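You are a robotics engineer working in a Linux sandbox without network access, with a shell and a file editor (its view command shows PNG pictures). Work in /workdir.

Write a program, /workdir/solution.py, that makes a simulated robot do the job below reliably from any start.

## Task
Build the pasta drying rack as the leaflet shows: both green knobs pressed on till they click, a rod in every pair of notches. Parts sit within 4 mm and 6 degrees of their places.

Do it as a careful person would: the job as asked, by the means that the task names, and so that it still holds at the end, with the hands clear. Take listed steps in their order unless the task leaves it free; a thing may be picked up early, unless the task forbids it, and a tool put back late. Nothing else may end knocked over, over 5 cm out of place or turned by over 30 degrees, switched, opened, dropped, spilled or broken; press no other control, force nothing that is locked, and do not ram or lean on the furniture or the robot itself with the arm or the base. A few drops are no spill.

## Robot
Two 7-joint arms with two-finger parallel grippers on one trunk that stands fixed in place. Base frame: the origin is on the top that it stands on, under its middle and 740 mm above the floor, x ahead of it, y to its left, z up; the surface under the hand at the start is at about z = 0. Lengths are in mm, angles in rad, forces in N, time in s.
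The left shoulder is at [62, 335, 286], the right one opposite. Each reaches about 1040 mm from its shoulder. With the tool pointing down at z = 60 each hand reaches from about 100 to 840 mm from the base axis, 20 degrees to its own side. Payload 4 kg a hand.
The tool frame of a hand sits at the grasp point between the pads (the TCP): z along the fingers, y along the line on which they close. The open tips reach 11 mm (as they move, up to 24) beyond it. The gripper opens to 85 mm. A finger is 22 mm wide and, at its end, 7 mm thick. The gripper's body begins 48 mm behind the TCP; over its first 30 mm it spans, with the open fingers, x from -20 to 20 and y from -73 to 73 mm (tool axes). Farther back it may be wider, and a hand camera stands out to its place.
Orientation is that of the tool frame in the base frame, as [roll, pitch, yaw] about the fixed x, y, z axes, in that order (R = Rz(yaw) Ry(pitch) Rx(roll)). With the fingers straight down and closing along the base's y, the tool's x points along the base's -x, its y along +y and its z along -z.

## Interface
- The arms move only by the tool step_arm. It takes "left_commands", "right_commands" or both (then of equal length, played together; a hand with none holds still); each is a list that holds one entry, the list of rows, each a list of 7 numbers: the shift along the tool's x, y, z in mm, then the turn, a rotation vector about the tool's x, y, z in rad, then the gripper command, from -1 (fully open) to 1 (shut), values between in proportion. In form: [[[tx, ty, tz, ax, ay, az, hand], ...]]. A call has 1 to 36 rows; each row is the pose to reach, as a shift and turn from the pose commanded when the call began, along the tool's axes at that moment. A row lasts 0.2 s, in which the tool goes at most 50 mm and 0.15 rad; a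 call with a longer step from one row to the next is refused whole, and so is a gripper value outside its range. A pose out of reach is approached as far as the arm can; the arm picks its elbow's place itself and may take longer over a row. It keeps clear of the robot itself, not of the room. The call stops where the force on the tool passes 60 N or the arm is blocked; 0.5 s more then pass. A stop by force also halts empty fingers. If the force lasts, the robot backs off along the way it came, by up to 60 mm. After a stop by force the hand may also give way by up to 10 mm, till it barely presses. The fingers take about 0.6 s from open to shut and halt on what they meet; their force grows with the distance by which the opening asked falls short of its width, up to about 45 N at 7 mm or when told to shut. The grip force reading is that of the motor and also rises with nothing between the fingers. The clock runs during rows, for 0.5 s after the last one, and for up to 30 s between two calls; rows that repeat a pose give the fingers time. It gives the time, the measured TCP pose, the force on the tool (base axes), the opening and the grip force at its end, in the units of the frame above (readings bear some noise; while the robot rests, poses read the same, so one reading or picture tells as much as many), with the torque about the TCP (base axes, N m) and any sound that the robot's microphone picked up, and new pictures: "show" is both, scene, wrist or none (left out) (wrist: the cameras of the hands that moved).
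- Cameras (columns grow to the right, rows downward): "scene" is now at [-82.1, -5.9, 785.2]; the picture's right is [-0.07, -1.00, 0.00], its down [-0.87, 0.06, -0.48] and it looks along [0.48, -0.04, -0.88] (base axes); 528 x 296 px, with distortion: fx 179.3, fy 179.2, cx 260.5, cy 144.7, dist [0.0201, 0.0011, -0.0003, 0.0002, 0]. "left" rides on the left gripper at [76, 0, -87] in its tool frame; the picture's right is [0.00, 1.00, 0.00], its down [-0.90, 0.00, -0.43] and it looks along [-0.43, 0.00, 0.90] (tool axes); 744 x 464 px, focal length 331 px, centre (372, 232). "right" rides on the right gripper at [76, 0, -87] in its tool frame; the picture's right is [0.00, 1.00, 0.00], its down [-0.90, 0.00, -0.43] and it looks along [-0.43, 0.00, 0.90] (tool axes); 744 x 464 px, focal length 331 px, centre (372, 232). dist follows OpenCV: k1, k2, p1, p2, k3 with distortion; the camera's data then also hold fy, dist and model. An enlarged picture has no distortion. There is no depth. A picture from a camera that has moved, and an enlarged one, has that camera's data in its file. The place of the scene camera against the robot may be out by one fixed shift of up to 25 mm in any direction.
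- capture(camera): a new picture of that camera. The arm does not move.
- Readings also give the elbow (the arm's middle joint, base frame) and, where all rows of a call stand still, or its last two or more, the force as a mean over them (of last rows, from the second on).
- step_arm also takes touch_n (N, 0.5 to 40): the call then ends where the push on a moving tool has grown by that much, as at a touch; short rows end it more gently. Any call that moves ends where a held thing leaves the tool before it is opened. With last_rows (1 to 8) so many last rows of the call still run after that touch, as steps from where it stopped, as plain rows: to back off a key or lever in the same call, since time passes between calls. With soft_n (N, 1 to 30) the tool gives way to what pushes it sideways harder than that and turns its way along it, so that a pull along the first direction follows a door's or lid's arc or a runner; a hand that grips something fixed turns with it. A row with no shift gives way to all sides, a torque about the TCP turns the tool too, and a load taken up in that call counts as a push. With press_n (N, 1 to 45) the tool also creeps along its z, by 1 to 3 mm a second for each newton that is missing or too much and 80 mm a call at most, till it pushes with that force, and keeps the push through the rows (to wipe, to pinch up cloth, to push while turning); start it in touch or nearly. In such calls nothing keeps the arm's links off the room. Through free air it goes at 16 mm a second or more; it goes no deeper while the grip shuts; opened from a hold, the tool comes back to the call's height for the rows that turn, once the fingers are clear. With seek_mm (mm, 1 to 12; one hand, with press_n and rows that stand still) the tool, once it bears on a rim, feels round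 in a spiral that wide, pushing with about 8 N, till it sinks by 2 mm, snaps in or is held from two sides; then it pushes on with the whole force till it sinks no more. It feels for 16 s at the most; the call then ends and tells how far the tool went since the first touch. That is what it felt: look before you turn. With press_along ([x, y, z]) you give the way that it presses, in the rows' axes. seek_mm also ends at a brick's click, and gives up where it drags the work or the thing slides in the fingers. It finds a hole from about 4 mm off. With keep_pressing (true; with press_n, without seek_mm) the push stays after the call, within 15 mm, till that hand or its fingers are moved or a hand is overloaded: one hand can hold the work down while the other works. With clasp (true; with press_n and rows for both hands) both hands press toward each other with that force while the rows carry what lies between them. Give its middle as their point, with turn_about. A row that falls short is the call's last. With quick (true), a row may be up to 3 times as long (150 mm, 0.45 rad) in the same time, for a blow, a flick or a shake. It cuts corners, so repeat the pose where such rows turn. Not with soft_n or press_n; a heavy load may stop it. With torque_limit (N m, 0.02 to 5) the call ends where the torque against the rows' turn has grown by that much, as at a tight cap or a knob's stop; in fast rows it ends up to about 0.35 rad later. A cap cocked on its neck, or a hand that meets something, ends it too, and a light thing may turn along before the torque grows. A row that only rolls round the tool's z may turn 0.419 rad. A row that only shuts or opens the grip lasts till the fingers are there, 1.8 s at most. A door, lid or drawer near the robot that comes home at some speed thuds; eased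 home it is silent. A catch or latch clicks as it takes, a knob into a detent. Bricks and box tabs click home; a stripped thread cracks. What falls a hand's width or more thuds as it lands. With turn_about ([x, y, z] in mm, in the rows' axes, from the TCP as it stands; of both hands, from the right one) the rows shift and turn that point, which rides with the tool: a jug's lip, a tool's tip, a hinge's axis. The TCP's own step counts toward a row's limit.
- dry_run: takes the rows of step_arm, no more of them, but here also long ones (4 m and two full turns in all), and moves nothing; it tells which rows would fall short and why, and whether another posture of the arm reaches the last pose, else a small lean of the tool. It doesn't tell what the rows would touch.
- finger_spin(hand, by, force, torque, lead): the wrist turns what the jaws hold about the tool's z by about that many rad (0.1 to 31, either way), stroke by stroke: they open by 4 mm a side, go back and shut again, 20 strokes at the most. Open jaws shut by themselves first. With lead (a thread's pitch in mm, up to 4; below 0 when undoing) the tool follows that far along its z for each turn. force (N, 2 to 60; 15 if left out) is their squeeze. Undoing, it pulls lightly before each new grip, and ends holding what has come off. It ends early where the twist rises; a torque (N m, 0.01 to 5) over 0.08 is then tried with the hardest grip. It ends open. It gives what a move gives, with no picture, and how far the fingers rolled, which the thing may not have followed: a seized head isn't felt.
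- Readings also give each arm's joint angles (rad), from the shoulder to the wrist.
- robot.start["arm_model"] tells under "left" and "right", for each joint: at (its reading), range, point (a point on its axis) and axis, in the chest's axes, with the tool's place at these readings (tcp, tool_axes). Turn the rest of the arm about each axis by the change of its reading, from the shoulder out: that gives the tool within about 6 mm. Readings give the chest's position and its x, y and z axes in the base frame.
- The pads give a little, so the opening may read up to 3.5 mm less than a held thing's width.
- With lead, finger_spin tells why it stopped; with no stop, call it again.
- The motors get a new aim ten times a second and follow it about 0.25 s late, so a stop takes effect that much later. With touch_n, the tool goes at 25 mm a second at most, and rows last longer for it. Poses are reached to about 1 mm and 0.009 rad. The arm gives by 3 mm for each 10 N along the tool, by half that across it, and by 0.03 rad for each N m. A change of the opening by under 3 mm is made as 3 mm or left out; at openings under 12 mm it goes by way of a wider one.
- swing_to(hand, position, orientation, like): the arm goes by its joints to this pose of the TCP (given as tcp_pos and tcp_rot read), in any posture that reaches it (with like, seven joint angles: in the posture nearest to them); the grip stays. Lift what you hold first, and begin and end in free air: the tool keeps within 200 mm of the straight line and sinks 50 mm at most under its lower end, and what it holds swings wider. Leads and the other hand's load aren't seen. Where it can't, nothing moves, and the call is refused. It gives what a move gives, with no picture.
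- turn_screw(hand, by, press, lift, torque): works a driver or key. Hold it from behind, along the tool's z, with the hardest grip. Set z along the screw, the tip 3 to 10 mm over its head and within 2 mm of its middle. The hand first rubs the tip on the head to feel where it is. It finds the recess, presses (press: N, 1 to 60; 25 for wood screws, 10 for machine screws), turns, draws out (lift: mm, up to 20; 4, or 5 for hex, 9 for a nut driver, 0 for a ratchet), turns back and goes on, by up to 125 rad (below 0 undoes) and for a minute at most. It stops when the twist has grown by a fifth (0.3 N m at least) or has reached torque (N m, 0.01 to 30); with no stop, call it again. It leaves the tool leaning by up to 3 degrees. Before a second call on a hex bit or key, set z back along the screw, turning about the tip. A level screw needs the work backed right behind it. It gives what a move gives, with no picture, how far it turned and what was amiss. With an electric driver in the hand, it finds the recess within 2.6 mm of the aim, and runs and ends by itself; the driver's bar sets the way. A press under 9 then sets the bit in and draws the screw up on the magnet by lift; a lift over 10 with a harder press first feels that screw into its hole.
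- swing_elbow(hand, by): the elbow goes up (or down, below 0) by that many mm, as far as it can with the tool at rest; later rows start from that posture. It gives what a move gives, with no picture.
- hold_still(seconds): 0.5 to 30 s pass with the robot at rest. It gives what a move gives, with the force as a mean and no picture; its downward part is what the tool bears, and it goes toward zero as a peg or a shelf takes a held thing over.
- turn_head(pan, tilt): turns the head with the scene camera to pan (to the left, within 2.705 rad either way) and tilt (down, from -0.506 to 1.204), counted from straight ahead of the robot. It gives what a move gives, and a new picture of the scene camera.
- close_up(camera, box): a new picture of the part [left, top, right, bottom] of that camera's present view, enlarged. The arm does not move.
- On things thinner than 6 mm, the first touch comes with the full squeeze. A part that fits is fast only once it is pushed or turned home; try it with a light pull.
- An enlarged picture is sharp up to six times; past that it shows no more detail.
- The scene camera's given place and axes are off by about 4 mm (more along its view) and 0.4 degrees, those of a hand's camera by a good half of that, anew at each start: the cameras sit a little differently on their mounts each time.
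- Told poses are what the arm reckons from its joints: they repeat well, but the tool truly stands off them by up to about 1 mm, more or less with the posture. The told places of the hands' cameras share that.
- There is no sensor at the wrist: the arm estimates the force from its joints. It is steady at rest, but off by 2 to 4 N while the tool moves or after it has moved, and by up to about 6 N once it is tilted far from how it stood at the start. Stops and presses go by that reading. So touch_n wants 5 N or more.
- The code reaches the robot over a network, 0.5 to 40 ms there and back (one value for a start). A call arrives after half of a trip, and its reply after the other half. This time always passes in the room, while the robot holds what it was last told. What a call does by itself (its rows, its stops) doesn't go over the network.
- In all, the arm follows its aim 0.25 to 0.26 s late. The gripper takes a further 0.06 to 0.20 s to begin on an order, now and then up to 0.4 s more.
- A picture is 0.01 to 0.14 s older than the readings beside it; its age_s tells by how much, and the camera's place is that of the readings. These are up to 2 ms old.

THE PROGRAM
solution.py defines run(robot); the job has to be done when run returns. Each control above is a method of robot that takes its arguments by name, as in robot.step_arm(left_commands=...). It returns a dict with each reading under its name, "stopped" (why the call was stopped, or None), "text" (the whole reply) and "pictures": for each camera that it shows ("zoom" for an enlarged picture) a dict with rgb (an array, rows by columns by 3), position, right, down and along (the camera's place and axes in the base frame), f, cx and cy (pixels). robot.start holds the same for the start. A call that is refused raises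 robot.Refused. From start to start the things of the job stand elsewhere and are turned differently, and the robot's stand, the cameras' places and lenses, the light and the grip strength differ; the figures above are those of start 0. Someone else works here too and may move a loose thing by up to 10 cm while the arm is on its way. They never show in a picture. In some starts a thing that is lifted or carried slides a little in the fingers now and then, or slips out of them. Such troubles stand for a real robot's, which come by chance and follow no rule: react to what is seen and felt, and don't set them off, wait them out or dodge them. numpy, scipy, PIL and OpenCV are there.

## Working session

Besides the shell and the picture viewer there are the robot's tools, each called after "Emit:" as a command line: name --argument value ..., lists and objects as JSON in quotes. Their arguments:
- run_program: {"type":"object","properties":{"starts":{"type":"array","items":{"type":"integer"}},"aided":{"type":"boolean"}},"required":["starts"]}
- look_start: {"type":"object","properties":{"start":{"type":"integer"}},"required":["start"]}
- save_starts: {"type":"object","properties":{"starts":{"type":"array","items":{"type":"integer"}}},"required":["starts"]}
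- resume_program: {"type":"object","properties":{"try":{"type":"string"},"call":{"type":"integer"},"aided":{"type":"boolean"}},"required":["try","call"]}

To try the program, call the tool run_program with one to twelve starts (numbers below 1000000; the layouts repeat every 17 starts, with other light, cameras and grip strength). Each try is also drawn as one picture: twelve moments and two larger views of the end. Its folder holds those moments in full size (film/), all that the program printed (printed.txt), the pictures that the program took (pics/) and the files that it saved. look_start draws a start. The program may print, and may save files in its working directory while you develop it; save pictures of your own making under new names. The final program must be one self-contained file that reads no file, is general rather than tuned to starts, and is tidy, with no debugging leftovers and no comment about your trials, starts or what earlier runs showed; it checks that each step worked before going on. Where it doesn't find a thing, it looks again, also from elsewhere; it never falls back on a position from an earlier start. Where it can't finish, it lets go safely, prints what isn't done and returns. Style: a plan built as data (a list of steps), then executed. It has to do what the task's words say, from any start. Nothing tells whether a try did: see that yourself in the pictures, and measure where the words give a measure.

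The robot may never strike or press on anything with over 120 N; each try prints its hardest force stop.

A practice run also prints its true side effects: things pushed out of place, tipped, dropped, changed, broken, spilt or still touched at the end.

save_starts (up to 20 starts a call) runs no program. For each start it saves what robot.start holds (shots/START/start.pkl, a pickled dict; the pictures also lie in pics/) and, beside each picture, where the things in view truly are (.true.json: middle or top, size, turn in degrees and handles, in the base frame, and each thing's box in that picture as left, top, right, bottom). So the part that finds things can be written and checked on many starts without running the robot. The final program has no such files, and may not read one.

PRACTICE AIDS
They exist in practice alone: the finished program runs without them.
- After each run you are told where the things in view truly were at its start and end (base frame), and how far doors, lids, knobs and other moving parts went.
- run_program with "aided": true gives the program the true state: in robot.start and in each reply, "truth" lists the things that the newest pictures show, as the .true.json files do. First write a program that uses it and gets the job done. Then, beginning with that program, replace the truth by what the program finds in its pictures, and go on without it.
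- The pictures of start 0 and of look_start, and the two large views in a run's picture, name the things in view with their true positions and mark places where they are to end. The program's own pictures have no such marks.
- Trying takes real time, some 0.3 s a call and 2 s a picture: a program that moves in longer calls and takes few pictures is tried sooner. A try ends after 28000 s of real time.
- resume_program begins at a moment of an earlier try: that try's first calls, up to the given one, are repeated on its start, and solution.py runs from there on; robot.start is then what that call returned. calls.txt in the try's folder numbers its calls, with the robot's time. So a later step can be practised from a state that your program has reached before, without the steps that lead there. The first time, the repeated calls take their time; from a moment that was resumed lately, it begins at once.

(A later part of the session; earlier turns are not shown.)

```bash
cd /workdir && ls dev && cat dev/build.py dev/offlib.py dev/drops.py dev/lib.py dev/sub.py dev/lg.sh dev/off1.py
```

```text
base.py
build.py
cache_0.pkl
cache_1.pkl
cache_10.pkl
cache_11.pkl
cache_12.pkl
cache_13.pkl
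cache_14.pkl
cache_15.pkl
cache_16.pkl
cache_2.pkl
cache_3.pkl
cache_4.pkl
cache_5.pkl
cache_6.pkl
cache_7.pkl
cache_8.pkl
cache_9.pkl
colours.py
debug.py
drops.py
exp1.py
exp2.py
exp3.py
exp4.py
exp5.py
exp6.py
exp7.py
exp8.py
exp_common.py
k1.py
k2.py
k3.py
lg.sh
lib.py
meas.pkl
meas.py
mont.py
off1.out
off1.py
off2.py
off3.py
offlib.py
r1.py
r2.py
r3.py
sub.py
t1.py
t2.py
t3.py
t4.py
t5.py
t6.py
t7.py
t8.py
t9.py
import glob,sys,re
parts=[open(f).read().strip('\n') for f in sorted(glob.glob('/workdir/src/[a-z]_*.py'))]
s='\n\n\n'.join(parts)+'\n'
if 'final' in sys.argv: s=''.join(l for l in s.splitlines(True) if not l.lstrip().startswith('DEBUG('))
else: s+='\n\n'+open('/workdir/dev/debug.py').read()+''.join(open(a).read() for a in sys.argv[1:])
compile(s,'solution.py','exec'); open('/workdir/solution.py','w').write(s); print(len(s.splitlines()),'lines')
# offline: survey -> things, cached
exec(open('/workdir/dev/lib.py').read())
def DEBUG(*a): pass
class Mock:
    Refused=RuntimeError
def builder_for(n,cache=True):
    d=glob.glob(f'/workdir/runs/01[567]_start{n}')[0]
    out,start=pickle.load(open(d+'/survey.pkl','rb'))
    r=Mock(); r.start=pickle.load(open(f'/workdir/shots/{n}/start.pkl','rb'))
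    b=Builder(r)
    H={h.name:h for h in b.hands}
    for name,p,w,tb,q,oq in out: b.views.append(View(p,w,H[name].camera))
    f=f'/workdir/dev/cache_{n}.pkl'
    if cache and os.path.exists(f):
        things,cams=pickle.load(open(f,'rb'))
        b.things=[Thing(k,p) for k,p in things]; b.built={'base':[t for t in b.things if t.kind=='base'][0]}
        for h,c in zip(b.hands,cams): h.camera.correction=c
    else:
        assert b.find_base(); b.find_fixtures(); b.find_rack(); b.find_loose()
        pickle.dump(([(t.kind,t.pose) for t in b.things],[h.camera.correction for h in b.hands]),open(f,'wb'))
    return b
def why(b,hand,paths,opening,ignored):
    for p in paths:
        sp=carried(p,hand_spheres(opening)); r={t.kind+str(t.middle.round()):clearance(sp,[t]).round(1).tolist() for t in b.obstacles(*ignored) if clearance(sp,[t]).min()<14}
        print('    room',r,'stands',clearance(sp,[],b.stands).min().round(),'low',lowest(sp).min().round(1),'slack',[hand.arm.solve(p,np.zeros(len(p)))[1].round(2).tolist()],b.postures(hand,p[None])[1])
def advance(b,k):
    for step in PLAN[:k]:
        t=min(b.loose(step.kind),key=lambda t:-t.pose[2,2]); t.pose=step.goal(b.built); b.built[step.name]=t
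def from_state(run,name):
    s=pickle.load(open(f'/workdir/runs/{run}/{name}','rb')); n=int(run.split('start')[1])%17
    r=Mock(); r.start=pickle.load(open(f'/workdir/shots/{n}/start.pkl','rb')); r.start.update(s['readings'])
    b=Builder(r); b.things=[Thing(k,p) for k,p in s['things']]; b.built={k:b.things[i] for k,i in s['built'].items()}
    for h,(t,c) in zip(b.hands,s['cams']): h.camera.table,h.camera.correction=t,c
    for h,hs in zip(b.hands,s.get('hands',[])):
        h.opening=hs['opening']
        if hs['held'] is not None: h.held,h.grip,h.grasp=b.things[hs['held']],hs['grip'],HANDLING[b.things[hs['held']].kind].grasps[hs['grasp']]
    return b
def put(h,T,q):
    j,ok=h.arm.polish(T[None],np.array([q]),rounds=20); assert ok[0]
    h.readings[h.name+'_joint angles']=j[0].tolist(); h.readings[h.name+'_tcp_pos']=T[:3,3].tolist(); h.readings[h.name+'_tcp_rot']=Rotation.from_matrix(T[:3,:3]).as_euler('xyz').tolist(); h.aim=T
def rpy(p,a): return pose(p,Rotation.from_euler('xyz',a,degrees=True).as_matrix())
def room_parts(b,hand,joints):
    other, things = b.other(hand), b.obstacles(hand.held)
    tools, points, _ = hand.arm.forward(joints)
    load, links = carried(tools, b.load(hand)), link_spheres(points)
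    out={'stands':clearance(load,[],b.stands),'low':lowest(load)-8,'linkstand':clearance(links,[],np.r_[TRUNK,stand_spheres(other)])}
    for t in things:
        for nm,sp in (('load',load),('link',links)):
            c=clearance(sp,[t])
            if c.min()<30: out[nm+' '+t.kind+str(t.middle.round())]=c
    for k,v in out.items(): print('     ',k,v.round(0))
    print('      room',b.room(hand,joints).round(0))
def run_views(run,n0,n1,b):
    """non-zoom hand views between picture numbers"""
    d=f'/workdir/runs/{run}'; vs=[]
    for f in sorted(glob.glob(d+'/pics/*.json')):
        n,name=os.path.basename(f)[:-5].split('_')
        if name in HANDS and n0<=int(n)<=n1: vs.append(View(loadpic(f[:-5]+'.png'),24.5,b.hands[HANDS.index(name)].camera))
    return vs
def set_bare(b): b.bare=cv2.erode(cv2.blur(Overview(b.views).slice("table", 0), (5, 5)), np.ones((25, 25)))
_bf=builder_for
def builder_for(n,cache=True):
    b=_bf(n,cache); set_bare(b); return b
def last_state(run,t):
    fs=sorted(glob.glob(f'/workdir/runs/{run}/state_*.pkl')); return [os.path.basename(f) for f in fs if int(f[-8:-4])<=t][-1]
def state(run,t):
    b=from_state(run,last_state(run,t))
    n=int(run.split('start')[1])%17; b.bare=_bf(n).views and None
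    o=_bf(n); set_bare(o); b.bare=o.bare
    return b
def explain(b,thing,step=None):
    print('THING',thing.kind,show(thing.pose),'middle',thing.middle.round(1))
    H=HANDLING[thing.kind]
    for gi,g in enumerate(H.grasps):
        tools=[thing.pose@tw@g.tool for tw in H.symmetries]
        paths=np.array([way_in(t,thing.kind,a) for t in tools for a in (-50,50) if t[2,2]<-0.5 and abs(t[2,1])<0.55])
        if not len(paths): continue
        sp=carried(paths.reshape(-1,4,4),hand_spheres(g.opening))
        rooms={t.kind+str(t.middle.round().astype(int)):clearance(sp,[t]).reshape(len(paths),-1) for t in b.obstacles(thing)}
        rooms['stands']=clearance(sp,[],b.stands).reshape(len(paths),-1)
        rooms['floor']=lowest(sp).reshape(len(paths),-1)-min(thing.bottom,BOARD_TOP)-0.3
        room=np.min([r.min(axis=1) for r in rooms.values()],axis=0); k=room.argmax()
        who=min(rooms,key=lambda n:rooms[n][k].min())
        reach=[float(b.postures(h,paths[room>0.5])[1].min().round(1)) if (room>0.5).any() else None for h in b.hands]
        fitc=[round(b.way_to_fit(h,step,thing,g,inverse(g.tool))[0],1) for h in b.hands] if step and g.final else ''
        print(f'  {gi:2d} {g.point} d{g.depth:.1f} lean {g.lean:.2f} final {g.final} n {len(paths)} room {room[k]:.1f} {who} at {rooms[who][k].argmin()} reach {reach} fit {fitc}')


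# practice only: opens the fingers on purpose while carrying
_D={'plan':None,'t0':None,'step':None}
_seize=Builder.seize; _carry=Builder.carry_out; _play=Hand.play; _insert=Builder.insert
def _carry_out(self,step):
    if _D['plan'] is None:
        seed=int(abs(sum(self.hands[0].readings['arm_model']['left']['at'])+sum(self.hands[1].readings['arm_model']['right']['at']))*1e4+self.hands[0].camera.table.sum()*1e5); r=np.random.default_rng(seed)
        names=[s.name for s in PLAN]
        _D['plan']={names[i]:r.uniform(0.5,_DROP[1]) for i in r.choice(_DROP[2],_DROP[0],replace=False)}
        _log('DROP plan',_D['plan'])
    _D['step']=step.name; _D['t0']=None
    try: return _carry(self,step)
    finally: _D['t0']=None
def _insert2(self,hand,step):
    _D['t0']=_D['plan'].get(step.name)
    try: return _insert(self,hand,step)
    finally: _D['t0']=None
def _play2(self,rows,aim,**options):
    if self.held and _D['t0'] is not None and not options:
        if len(rows)*0.2>_D['t0']:
            k=int(_D['t0']/0.2); _D['t0']=None; del _D['plan'][_D['step']]
            rows=[list(r) for r in rows[:k+3]]; rows+=[list(rows[-1]) for _ in range(k+3-len(rows))]
            for r in rows[k:]: r[6]=1-2*(self.width+8)/85
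            _play(self,rows,None); self.aim=self.pose; _log('DROPPED',_D['step'],_show(self.pose))
            _play(self,[self.row(self.aim)]*4,self.aim)
            return 'left the tool'
        _D['t0']-=len(rows)*0.2
    return _play(self,rows,aim,**options)
Builder.carry_out=_carry_out; Builder.insert=_insert2; Hand.play=_play2
_DROP=[3,4.5,list(range(13))]
_CUT[:]=[12,2600]
import glob, pickle, time, sys, json, os
for _f in sorted(glob.glob('/workdir/src/[a-y]_*.py')): exec(compile(open(_f).read(),_f,'exec'))
np.set_printoptions(precision=3,suppress=True,linewidth=200)
sys.path.insert(0,'/workdir/dev')
from mont import mont
def overlay(view,things,others=(),gain=1.0):
    im=np.clip(view.image[:,:,::-1]*gain,0,255).astype('u1').copy()
    for t in things:
      for tr in trace(view,t.shape,t.pose,[o for o in others if o is not t]):
        for p,o in zip(tr.pixels,tr.outline): cv2.circle(im,(int(p[0]*16),int(p[1]*16)),14,(0,255,0) if o else (255,255,0),-1,shift=4)
    return im
def show(T): return f'{np.round(T[:3,3],2)} rpy{np.round(np.degrees(Rotation.from_matrix(T[:3,:3]).as_euler("xyz")),2)}'
def showfit(f): return f'{show(f.pose)} sup {f.support:.2f} ev {f.evidence:.0f} fill {f.fill:.2f} len {f.length:.0f} spread {f.spread}'
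def loadpic(path):
    p=json.load(open(path[:-4]+'.json')); p['rgb']=cv2.imread(path)[:,:,::-1].copy(); return p
def survey_views(n):
    d=glob.glob(f'/workdir/runs/01[567]_start{n}')[0]
    out,start=pickle.load(open(d+'/survey.pkl','rb')); vs=[]; cams={}
    for name,p,w,tb,q,oq in out:
        v=View(p,w,cams.setdefault(name,Camera(tb))); v.name=name; vs.append(v)
    return vs,[cams['left'],cams['right']]
KIND={'marble rack base':'base','rack post':'post','notched arm':'arm','tie bar':'bar','drying rod':'rod','green knob':'knob','drying rack leaflet':'leaflet'}
def truth(n):
    return [(KIND[t['name']],np.array(t['centre']),t.get('yaw'),t.get('tilt')) for t in json.load(open(f'/workdir/shots/{n}/pics/000_scene.true.json'))['things'] if t['name'] in KIND]
def DEBUG(*a): pass
_PICS={}
def record(run,n):
    """name, kind, prior pose, fitted pose, views, others of a debug record."""
    d=f'/workdir/runs/{run}'
    if run not in _PICS: _PICS[run]=[(f[:-5]+'.png',json.load(open(f))) for f in sorted(glob.glob(d+'/pics/*.json')) if 'true' not in f]
    name,kind,p0,p1,slim,others=pickle.load(open(f'{d}/o{n:03d}.pkl','rb')); views=[]
    for s in slim:
        if 'file' in s: f=s['file']
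        else: f=[f for f,j in _PICS[run] if np.allclose(j['position'],s['told'][:3,3],atol=0.01) and abs(j['f']-s['focal'])<0.01 and abs(j['cx']-0.5-s['centre'][0])<0.01 and abs(j['cy']-0.5-s['centre'][1])<0.01 and np.allclose(j['right'],s['told'][:3,0],atol=2e-4)][0]
        v=View(loadpic(f),s.get('width',24.5),Camera(*s['source'])); v.table=s['table']; v.load=[Thing(k,p) for k,p in s['load']]; v.file=f; views.append(v)
    return name,kind,p0,p1,views,[Thing(k,p) for k,p in others]
def sub(path,old,new):
    path='/workdir/'+path; s=open(path).read(); assert s.count(old)==1,(path,old,s.count(old)); open(path,'w').write(s.replace(old,new))
def between(path,start,end,new):
    path='/workdir/'+path; s=open(path).read(); a=s.index(start); b=s.index(end,a) if end else len(s); open(path,'w').write(s[:a]+new+s[b:])
#!/bin/bash
# lg.sh run from to : log lines between robot times
awk -v a=${2:-0} -v b=${3:-99999} '{t=substr($0,2,6)+0; if(t>=a&&t<=b) print}' /workdir/runs/$1/log.txt | grep -v " sight \| again \|fit leaflet\|] things" | sed -e 's/ \+/ /g' -e 's/\[ /[/g' -e 's/ \]/]/g' -e 's/stopped in row . (\(left\|right\) hand): the force on the tool changed by as much as was asked.*/touch/' -e 's/spread \[[^]]*\]//' | cut -c1-${4:-230}
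exec(open('/workdir/dev/offlib.py').read())
if __name__=='__main__':
  for n in map(int,sys.argv[1:]):
    t0=time.time(); b=builder_for(n); print('layout',n,'missing',b.missing(),'base',show(b.built['base'].pose),f'{time.time()-t0:.0f}s')
    for step in PLAN:
      for rep in range(4):
        t0=time.time()
        try: c=b.choose(step,b.loose(step.kind))
        except Trouble as e: print('  ',step.name,'TROUBLE',e,[t.middle.round() for t in b.loose(step.kind)]); b.loose(step.kind)[0].pose=step.goal(b.built); b.built[step.name]=b.loose(step.kind)[0]; break
        print(f'   {step.name:8s} {c.hand.name:5s} cost {c.cost:4.1f} at {c.thing.middle.round()} grasp {c.grasp.point} d{c.grasp.depth} lean {c.grasp.lean} roll {c.path[0][2,1]:.2f} {time.time()-t0:.1f}s', 'SETDOWN' if c.rest is not None else '')
        if c.rest is None:
            c.thing.pose=step.goal(b.built); b.built[step.name]=c.thing; break
        cost,place,j=b.way_to_set_down(c.hand,c.thing,c.grasp,inverse(c.grasp.tool),c.rest,b.free_spots(c.thing.middle))
        print('        ->',show(place)); c.thing.pose=shift(z=-Thing(c.thing.kind,place).bottom)@place
```

```bash
cd /workdir && for r in runs/019_* runs/020_* runs/018_*; do if grep -q -i "trouble" $r/log.txt 2>/dev/null; then echo "== $r"; grep -i "trouble" $r/log.txt | cut -c1-150; fi; done; cat dev/debug.py
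```

```text
== runs/019_start17
[ 327.7] TROUBLE Trouble("the bar wasn't caught") ['carry_out:1892', 'seize:1747']
[ 745.1] TROUBLE Trouble("the rod doesn't go in") ['carry_out:1899', 'insert:1837']
== runs/019_start18
[ 518.9] TROUBLE Trouble("the rod doesn't go in") ['carry_out:1899', 'insert:1837']
== runs/019_start19
[ 651.4] TROUBLE Trouble('there is no free way') ['carry_out:1899', 'insert:1823', 'sight:1799', 'travel:1238']
[ 657.6] TROUBLE Trouble('there is no free way') ['survey:1469', 'tour:1453', 'park:1255', 'travel:1238']
    raise Trouble("there is no free way")
<run_path>.Trouble: there is no free way
== runs/019_start21
[ 752.8] TROUBLE Trouble("the rod isn't where it was") ['carry_out:1890', 'approach:1727', 'examine:1718']
== runs/019_start25
[ 164.9] TROUBLE Trouble('a move was stopped') ['carry_out:1899', 'insert:1823', 'sight:1799', 'travel:1245']
[ 782.6] TROUBLE Trouble('there is no free way') ['carry_out:1899', 'insert:1823', 'sight:1799', 'travel:1238']
== runs/019_start26
[ 658.0] TROUBLE Trouble('there is no free way') ['carry_out:1899', 'insert:1823', 'sight:1799', 'travel:1238']
[ 664.5] TROUBLE Trouble('there is no free way') ['survey:1469', 'tour:1453', 'park:1255', 'travel:1238']
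    raise Trouble("there is no free way")
<run_path>.Trouble: there is no free way
== runs/019_start27
[ 384.9] TROUBLE Trouble('the fingers met something') ['carry_out:1892', 'seize:1740']
== runs/019_start28
[ 159.9] TROUBLE Trouble("the post isn't where it was") ['carry_out:1890', 'approach:1727', 'examine:1718']
[ 431.5] TROUBLE Trouble('a move was stopped') ['carry_out:1899', 'insert:1823', 'sight:1799', 'travel:1245']
[ 776.8] TROUBLE Trouble('there is no free way') ['carry_out:1899', 'insert:1823', 'sight:1799', 'travel:1238']
[ 835.3] TROUBLE Trouble('there is no place to set the part down') ['carry_out:1888', 'set_down:1863']
== runs/020_start29
[ 379.6] TROUBLE Trouble('the part has slipped out') ['carry_out:1939', 'insert:1863', 'sight:1839', 'travel:1261']
== runs/020_start30
[ 241.4] TROUBLE Trouble("the arm wasn't caught") ['carry_out:1932', 'seize:1787']
== runs/020_start33
[ 252.5] TROUBLE Trouble("the arm isn't where it was") ['carry_out:1930', 'approach:1767', 'examine:1758']
== runs/020_start34
[ 162.8] TROUBLE Trouble('the part has slipped out') ['carry_out:1939', 'insert:1863', 'sight:1839', 'travel:1261']
[ 603.4] TROUBLE Trouble("the seat can't be reached with this grip") ['carry_out:1939', 'insert:1863', 'sight:1836']
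[ 676.8] TROUBLE Trouble('there is no place to set the part down') ['carry_out:1928', 'set_down:1903']
[ 758.2] TROUBLE Trouble('there is no place to set the part down') ['carry_out:1928', 'set_down:1903']
[ 844.2] TROUBLE Trouble('there is no place to set the part down') ['carry_out:1928', 'set_down:1903']
[ 926.2] TROUBLE Trouble('there is no place to set the part down') ['carry_out:1928', 'set_down:1903']
[1007.9] TROUBLE Trouble('there is no place to set the part down') ['carry_out:1928', 'set_down:1903']
== runs/020_start35
[ 196.8] TROUBLE Trouble('a move fell short') ['carry_out:1935', 'move:1010']
== runs/020_start42
[ 246.0] TROUBLE Trouble("the arm wasn't caught") ['carry_out:1932', 'seize:1787']
== runs/020_start43
[ 273.9] TROUBLE Trouble("the arm wasn't caught") ['carry_out:1932', 'seize:1787']
[ 411.1] TROUBLE Trouble('the part has slipped out') ['carry_out:1939', 'insert:1863', 'sight:1839', 'travel:1261']
== runs/020_start45
[ 241.9] TROUBLE Trouble("the arm wasn't caught") ['carry_out:1932', 'seize:1787']
== runs/018_start0
[ 332.9] TROUBLE Trouble("the post isn't where it was") ['carry_out:1811', 'insert:1729', 'measure_mates:1701']
[ 466.9] TROUBLE Trouble('a move fell short') ['carry_out:1815', 'let_go:1757', 'move:979']
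[ 646.1] TROUBLE Trouble("the post isn't where it was") ['carry_out:1811', 'insert:1729', 'measure_mates:1701']
[ 820.5] TROUBLE Trouble('a move was stopped') ['carry_out:1802', 'set_down:1769', 'travel:1219']
[1006.0] TROUBLE Trouble('no post is seen') ['carry_out:1805', 'take:1639']
[1148.3] TROUBLE Trouble('no post is seen') ['carry_out:1805', 'take:1639']
[1311.1] TROUBLE Trouble('no post is seen') ['carry_out:1805', 'take:1639']
[1476.1] TROUBLE Trouble('no post is seen') ['carry_out:1805', 'take:1639']
[1643.2] TROUBLE Trouble('no post is seen') ['carry_out:1805', 'take:1639']
[1805.5] TROUBLE Trouble('no post is seen') ['carry_out:1805', 'take:1639']
== runs/018_start1
[ 324.8] TROUBLE Trouble("the bar isn't seen in the fingers") ['carry_out:1811', 'insert:1727', 'measure_grip:1694']
[ 415.3] TROUBLE Trouble("the post isn't where it was") ['carry_out:1811', 'insert:1729', 'measure_mates:1701']
[ 555.9] TROUBLE Trouble("the knob wasn't caught") ['carry_out:1805', 'take:1662']
[ 663.0] TROUBLE Trouble('a move fell short') ['carry_out:1815', 'let_go:1757', 'move:979']
[ 838.9] TROUBLE Trouble("the post isn't where it was") ['carry_out:1811', 'insert:1729', 'measure_mates:1701']
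[ 994.7] TROUBLE Trouble("the post isn't where it was") ['carry_out:1811', 'insert:1729', 'measure_mates:1701']
[1184.3] TROUBLE Trouble("the post isn't where it was") ['carry_out:1811', 'insert:1729', 'measure_mates:1701']
[1338.5] TROUBLE Trouble("the post isn't where it was") ['carry_out:1811', 'insert:1729', 'measure_mates:1701']
[1515.5] TROUBLE Trouble("the post isn't where it was") ['carry_out:1811', 'insert:1729', 'measure_mates:1701']
== runs/018_start2
[ 171.2] TROUBLE Trouble('the part has slipped out') ['carry_out:1811', 'insert:1727', 'measure_grip:1678', 'check_hold:1674']
[ 179.0] TROUBLE Trouble('a move was stopped') ['recover:1830', 'survey:1425', 'tour:1409', 'park:1229', 'travel:1219']
[ 297.9] TROUBLE Trouble('no post can be taken') ['carry_out:1805', 'take:1640', 'choose:1613']
[ 354.8] TROUBLE Trouble('no post can be taken') ['carry_out:1805', 'take:1640', 'choose:1613']
[ 432.8] TROUBLE Trouble('no post can be taken') ['carry_out:1805', 'take:1640', 'choose:1613']
[ 515.4] TROUBLE Trouble('no post can be taken') ['carry_out:1805', 'take:1640', 'choose:1613']
[ 600.0] TROUBLE Trouble('no post can be taken') ['carry_out:1805', 'take:1640', 'choose:1613']
[ 684.3] TROUBLE Trouble('no post can be taken') ['carry_out:1805', 'take:1640', 'choose:1613']
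[ 768.2] TROUBLE Trouble('no post can be taken') ['carry_out:1805', 'take:1640', 'choose:1613']
[ 852.4] TROUBLE Trouble('no post can be taken') ['carry_out:1805', 'take:1640', 'choose:1613']
[ 937.1] TROUBLE Trouble('no post can be taken') ['carry_out:1805', 'take:1640', 'choose:1613']
== runs/018_start5
[ 375.6] TROUBLE Trouble('a move fell short') ['carry_out:1813', 'move:979']
[ 460.1] TROUBLE Trouble("the post isn't where it was") ['carry_out:1811', 'insert:1729', 'measure_mates:1701']
[ 515.5] TROUBLE Trouble('there is no place to set the part down') ['carry_out:1802', 'set_down:1768']
[ 598.5] TROUBLE Trouble("the post isn't where it was") ['carry_out:1811', 'insert:1729', 'measure_mates:1701']
[ 656.8] TROUBLE Trouble('there is no place to set the part down') ['carry_out:1802', 'set_down:1768']
[ 738.4] TROUBLE Trouble("the post isn't where it was") ['carry_out:1811', 'insert:1729', 'measure_mates:1701']
[ 797.8] TROUBLE Trouble('there is no place to set the part down') ['carry_out:1802', 'set_down:1768']
[ 880.8] TROUBLE Trouble("the post isn't where it was") ['carry_out:1811', 'insert:1729', 'measure_mates:1701']
[ 936.4] TROUBLE Trouble('there is no place to set the part down') ['carry_out:1802', 'set_down:1768']
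import pickle,time,traceback
np.set_printoptions(precision=2,suppress=True,linewidth=220)
_S={'t':0,'n':0,'log':open('log.txt','w'),'trouble':[],'b':None}
def _log(*a): print(f"[{_S['t']:6.1f}]",*a,file=_S['log'],flush=True)
def _show(T): return f'{np.round(T[:3,3],1)} rpy{np.round(np.degrees(Rotation.from_matrix(T[:3,:3]).as_euler("xyz")),1)}'
def _fit(f): return 'NONE' if f.pose is None else f'{_show(f.pose)} sup {f.support:.2f} fill {f.fill:.2f} found {f.found:.0f} miss {f.missed:.0f} len {f.length:.0f}'
def _overlay(view,thing,others):
    im=np.clip(view.image[:,:,::-1],0,255).astype('u1').copy()
    for tr in trace(view,thing.shape,thing.pose,others):
        for p,o in zip(tr.pixels,tr.outline): cv2.circle(im,(int(p[0]*16),int(p[1]*16)),16,(0,255,0) if o else (255,255,0),-1,shift=4)
    return im
def _slim(v):
    d=dict(v.__dict__); d['image']=None; d['gripper']=None; d['source']=(v.source.table,v.source.correction); d['load']=[(t.kind,t.pose) for t in v.load]; return d
def _dump(b):
    hands=[dict(opening=h.opening,held=b.things.index(h.held) if h.held in b.things else None,grip=h.grip,grasp=HANDLING[h.held.kind].grasps.index(h.grasp) if h.held else None) for h in b.hands]
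    pickle.dump(dict(t=_S['t'],hands=hands,things=[(t.kind,t.pose) for t in b.things],built={k:b.things.index(v) for k,v in b.built.items() if v in b.things},cams=[(h.camera.table,h.camera.correction) for h in b.hands],readings={k:v for k,v in b.hands[0].readings.items() if k!='pictures'}),open(f'state_{int(_S["t"]):04d}.pkl','wb'))
def DEBUG(tag,*a):
    if tag=='reply':
        h,r=a; _S['t']=r['time']
        extra=[l[:260] for l in r['text'].split('\n') if l and not l.startswith(('left_','right_','time','chest','head','left joints','right joints','stops so far'))]
        if extra: _log('   reply',h.name,_show(h.pose),'w',h.width,'F',h.force,extra)
    elif tag=='view': a[0].width=a[1]
    elif tag=='fit':
        name,f=a[:2]; s=''
        if len(a)>2:
            th,views,others=a[2:5]; _S['n']+=1; n=_S['n']
            s=f'#{n} moved {_show(inverse(th.pose)@f.pose)} spread {f.spread[:3] if f.spread is not None else None}'
            if len(a)>5: s+=' grip '+_show(inverse(a[5])@f.pose)
            ims=[_overlay(v,Thing(th.kind,f.pose),others) for v in views[:6]] or [np.zeros((8,8,3),'u1')]
            if len(ims)>1:
                ims=[cv2.resize(i,(744,464)) for i in ims]; ims+=[ims[0]*0]*(len(ims)%2); ims=[np.vstack([np.hstack(ims[i:i+2]) for i in range(0,len(ims),2)])]
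            cv2.imwrite(f'o{n:03d}.jpg',ims[0],[1,85])
            pickle.dump((name,th.kind,th.pose,f.pose,[_slim(v) for v in views],[(o.kind,o.pose) for o in others]),open(f'o{n:03d}.pkl','wb'))
        _log('  fit',name,_fit(f),s)
    elif tag=='sight': _log('  sight',a[0].kind,_fit(a[1]))
    elif tag=='things': _log('things',[(t.kind,t.middle.round().astype(int).tolist()) for t in a[0].things],'missing',a[0].missing(),'built',list(a[0].built))
    elif tag=='cameras':
        b=a[0].built['base']; _log('cameras',[np.r_[h.camera.correction[:3,3],turn_of(h.camera.correction)*1000].round(1).tolist() for h in a[0].hands],_show(b.pose),[round(judge(b.shape,b.pose,[v],a[0].around(b)).support,2) for v in a[1][len(a[0].views):]])
    elif tag=='route':
        if len(a[1])>2: _log('   route',a[0].name,a[0].arm.forward(a[1])[0][:,:3,3].round().tolist())
    elif tag=='choice':
        c=a[0]; _log(f'  choice {c.hand.name} cost {c.cost:.1f} thing {c.thing.middle.round()} grasp {c.grasp.point} lean {c.grasp.lean} tool {_show(c.path[-2])} setdown {c.rest is not None} q {c.joints}')
    elif tag=='insert':
        step,h,seat,short=a; _log(f'  insert {step.name} short {short:.1f} rel {_show(inverse(seat)@h.pose@h.grip)} F {h.force}')
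    elif tag=='setdown': _log('  setdown',_show(a[1]))
    elif tag=='step':
        _log('STEP',a[0].name,f'cpu {time.process_time():.0f}'); _dump(a[1])
    elif tag=='trouble':
        _log('TROUBLE',repr(a[0]),[f'{f.name}:{f.lineno}' for f in traceback.extract_tb(a[0].__traceback__)][1:]); _S['trouble'].append(a[0]); _dump(a[1])
        if len(_S['trouble'])>=_CUT[0] or _S['t']>_CUT[1]: raise _Cut
    else: _log(tag,*a)
class _Cut(Exception): pass
_CUT=[7,1700]
_run=run
def run(robot):
    try: _run(robot)
    except _Cut: print('cut off')
    except Exception: _log(traceback.format_exc()); raise
    _log('END cpu',time.process_time())
```

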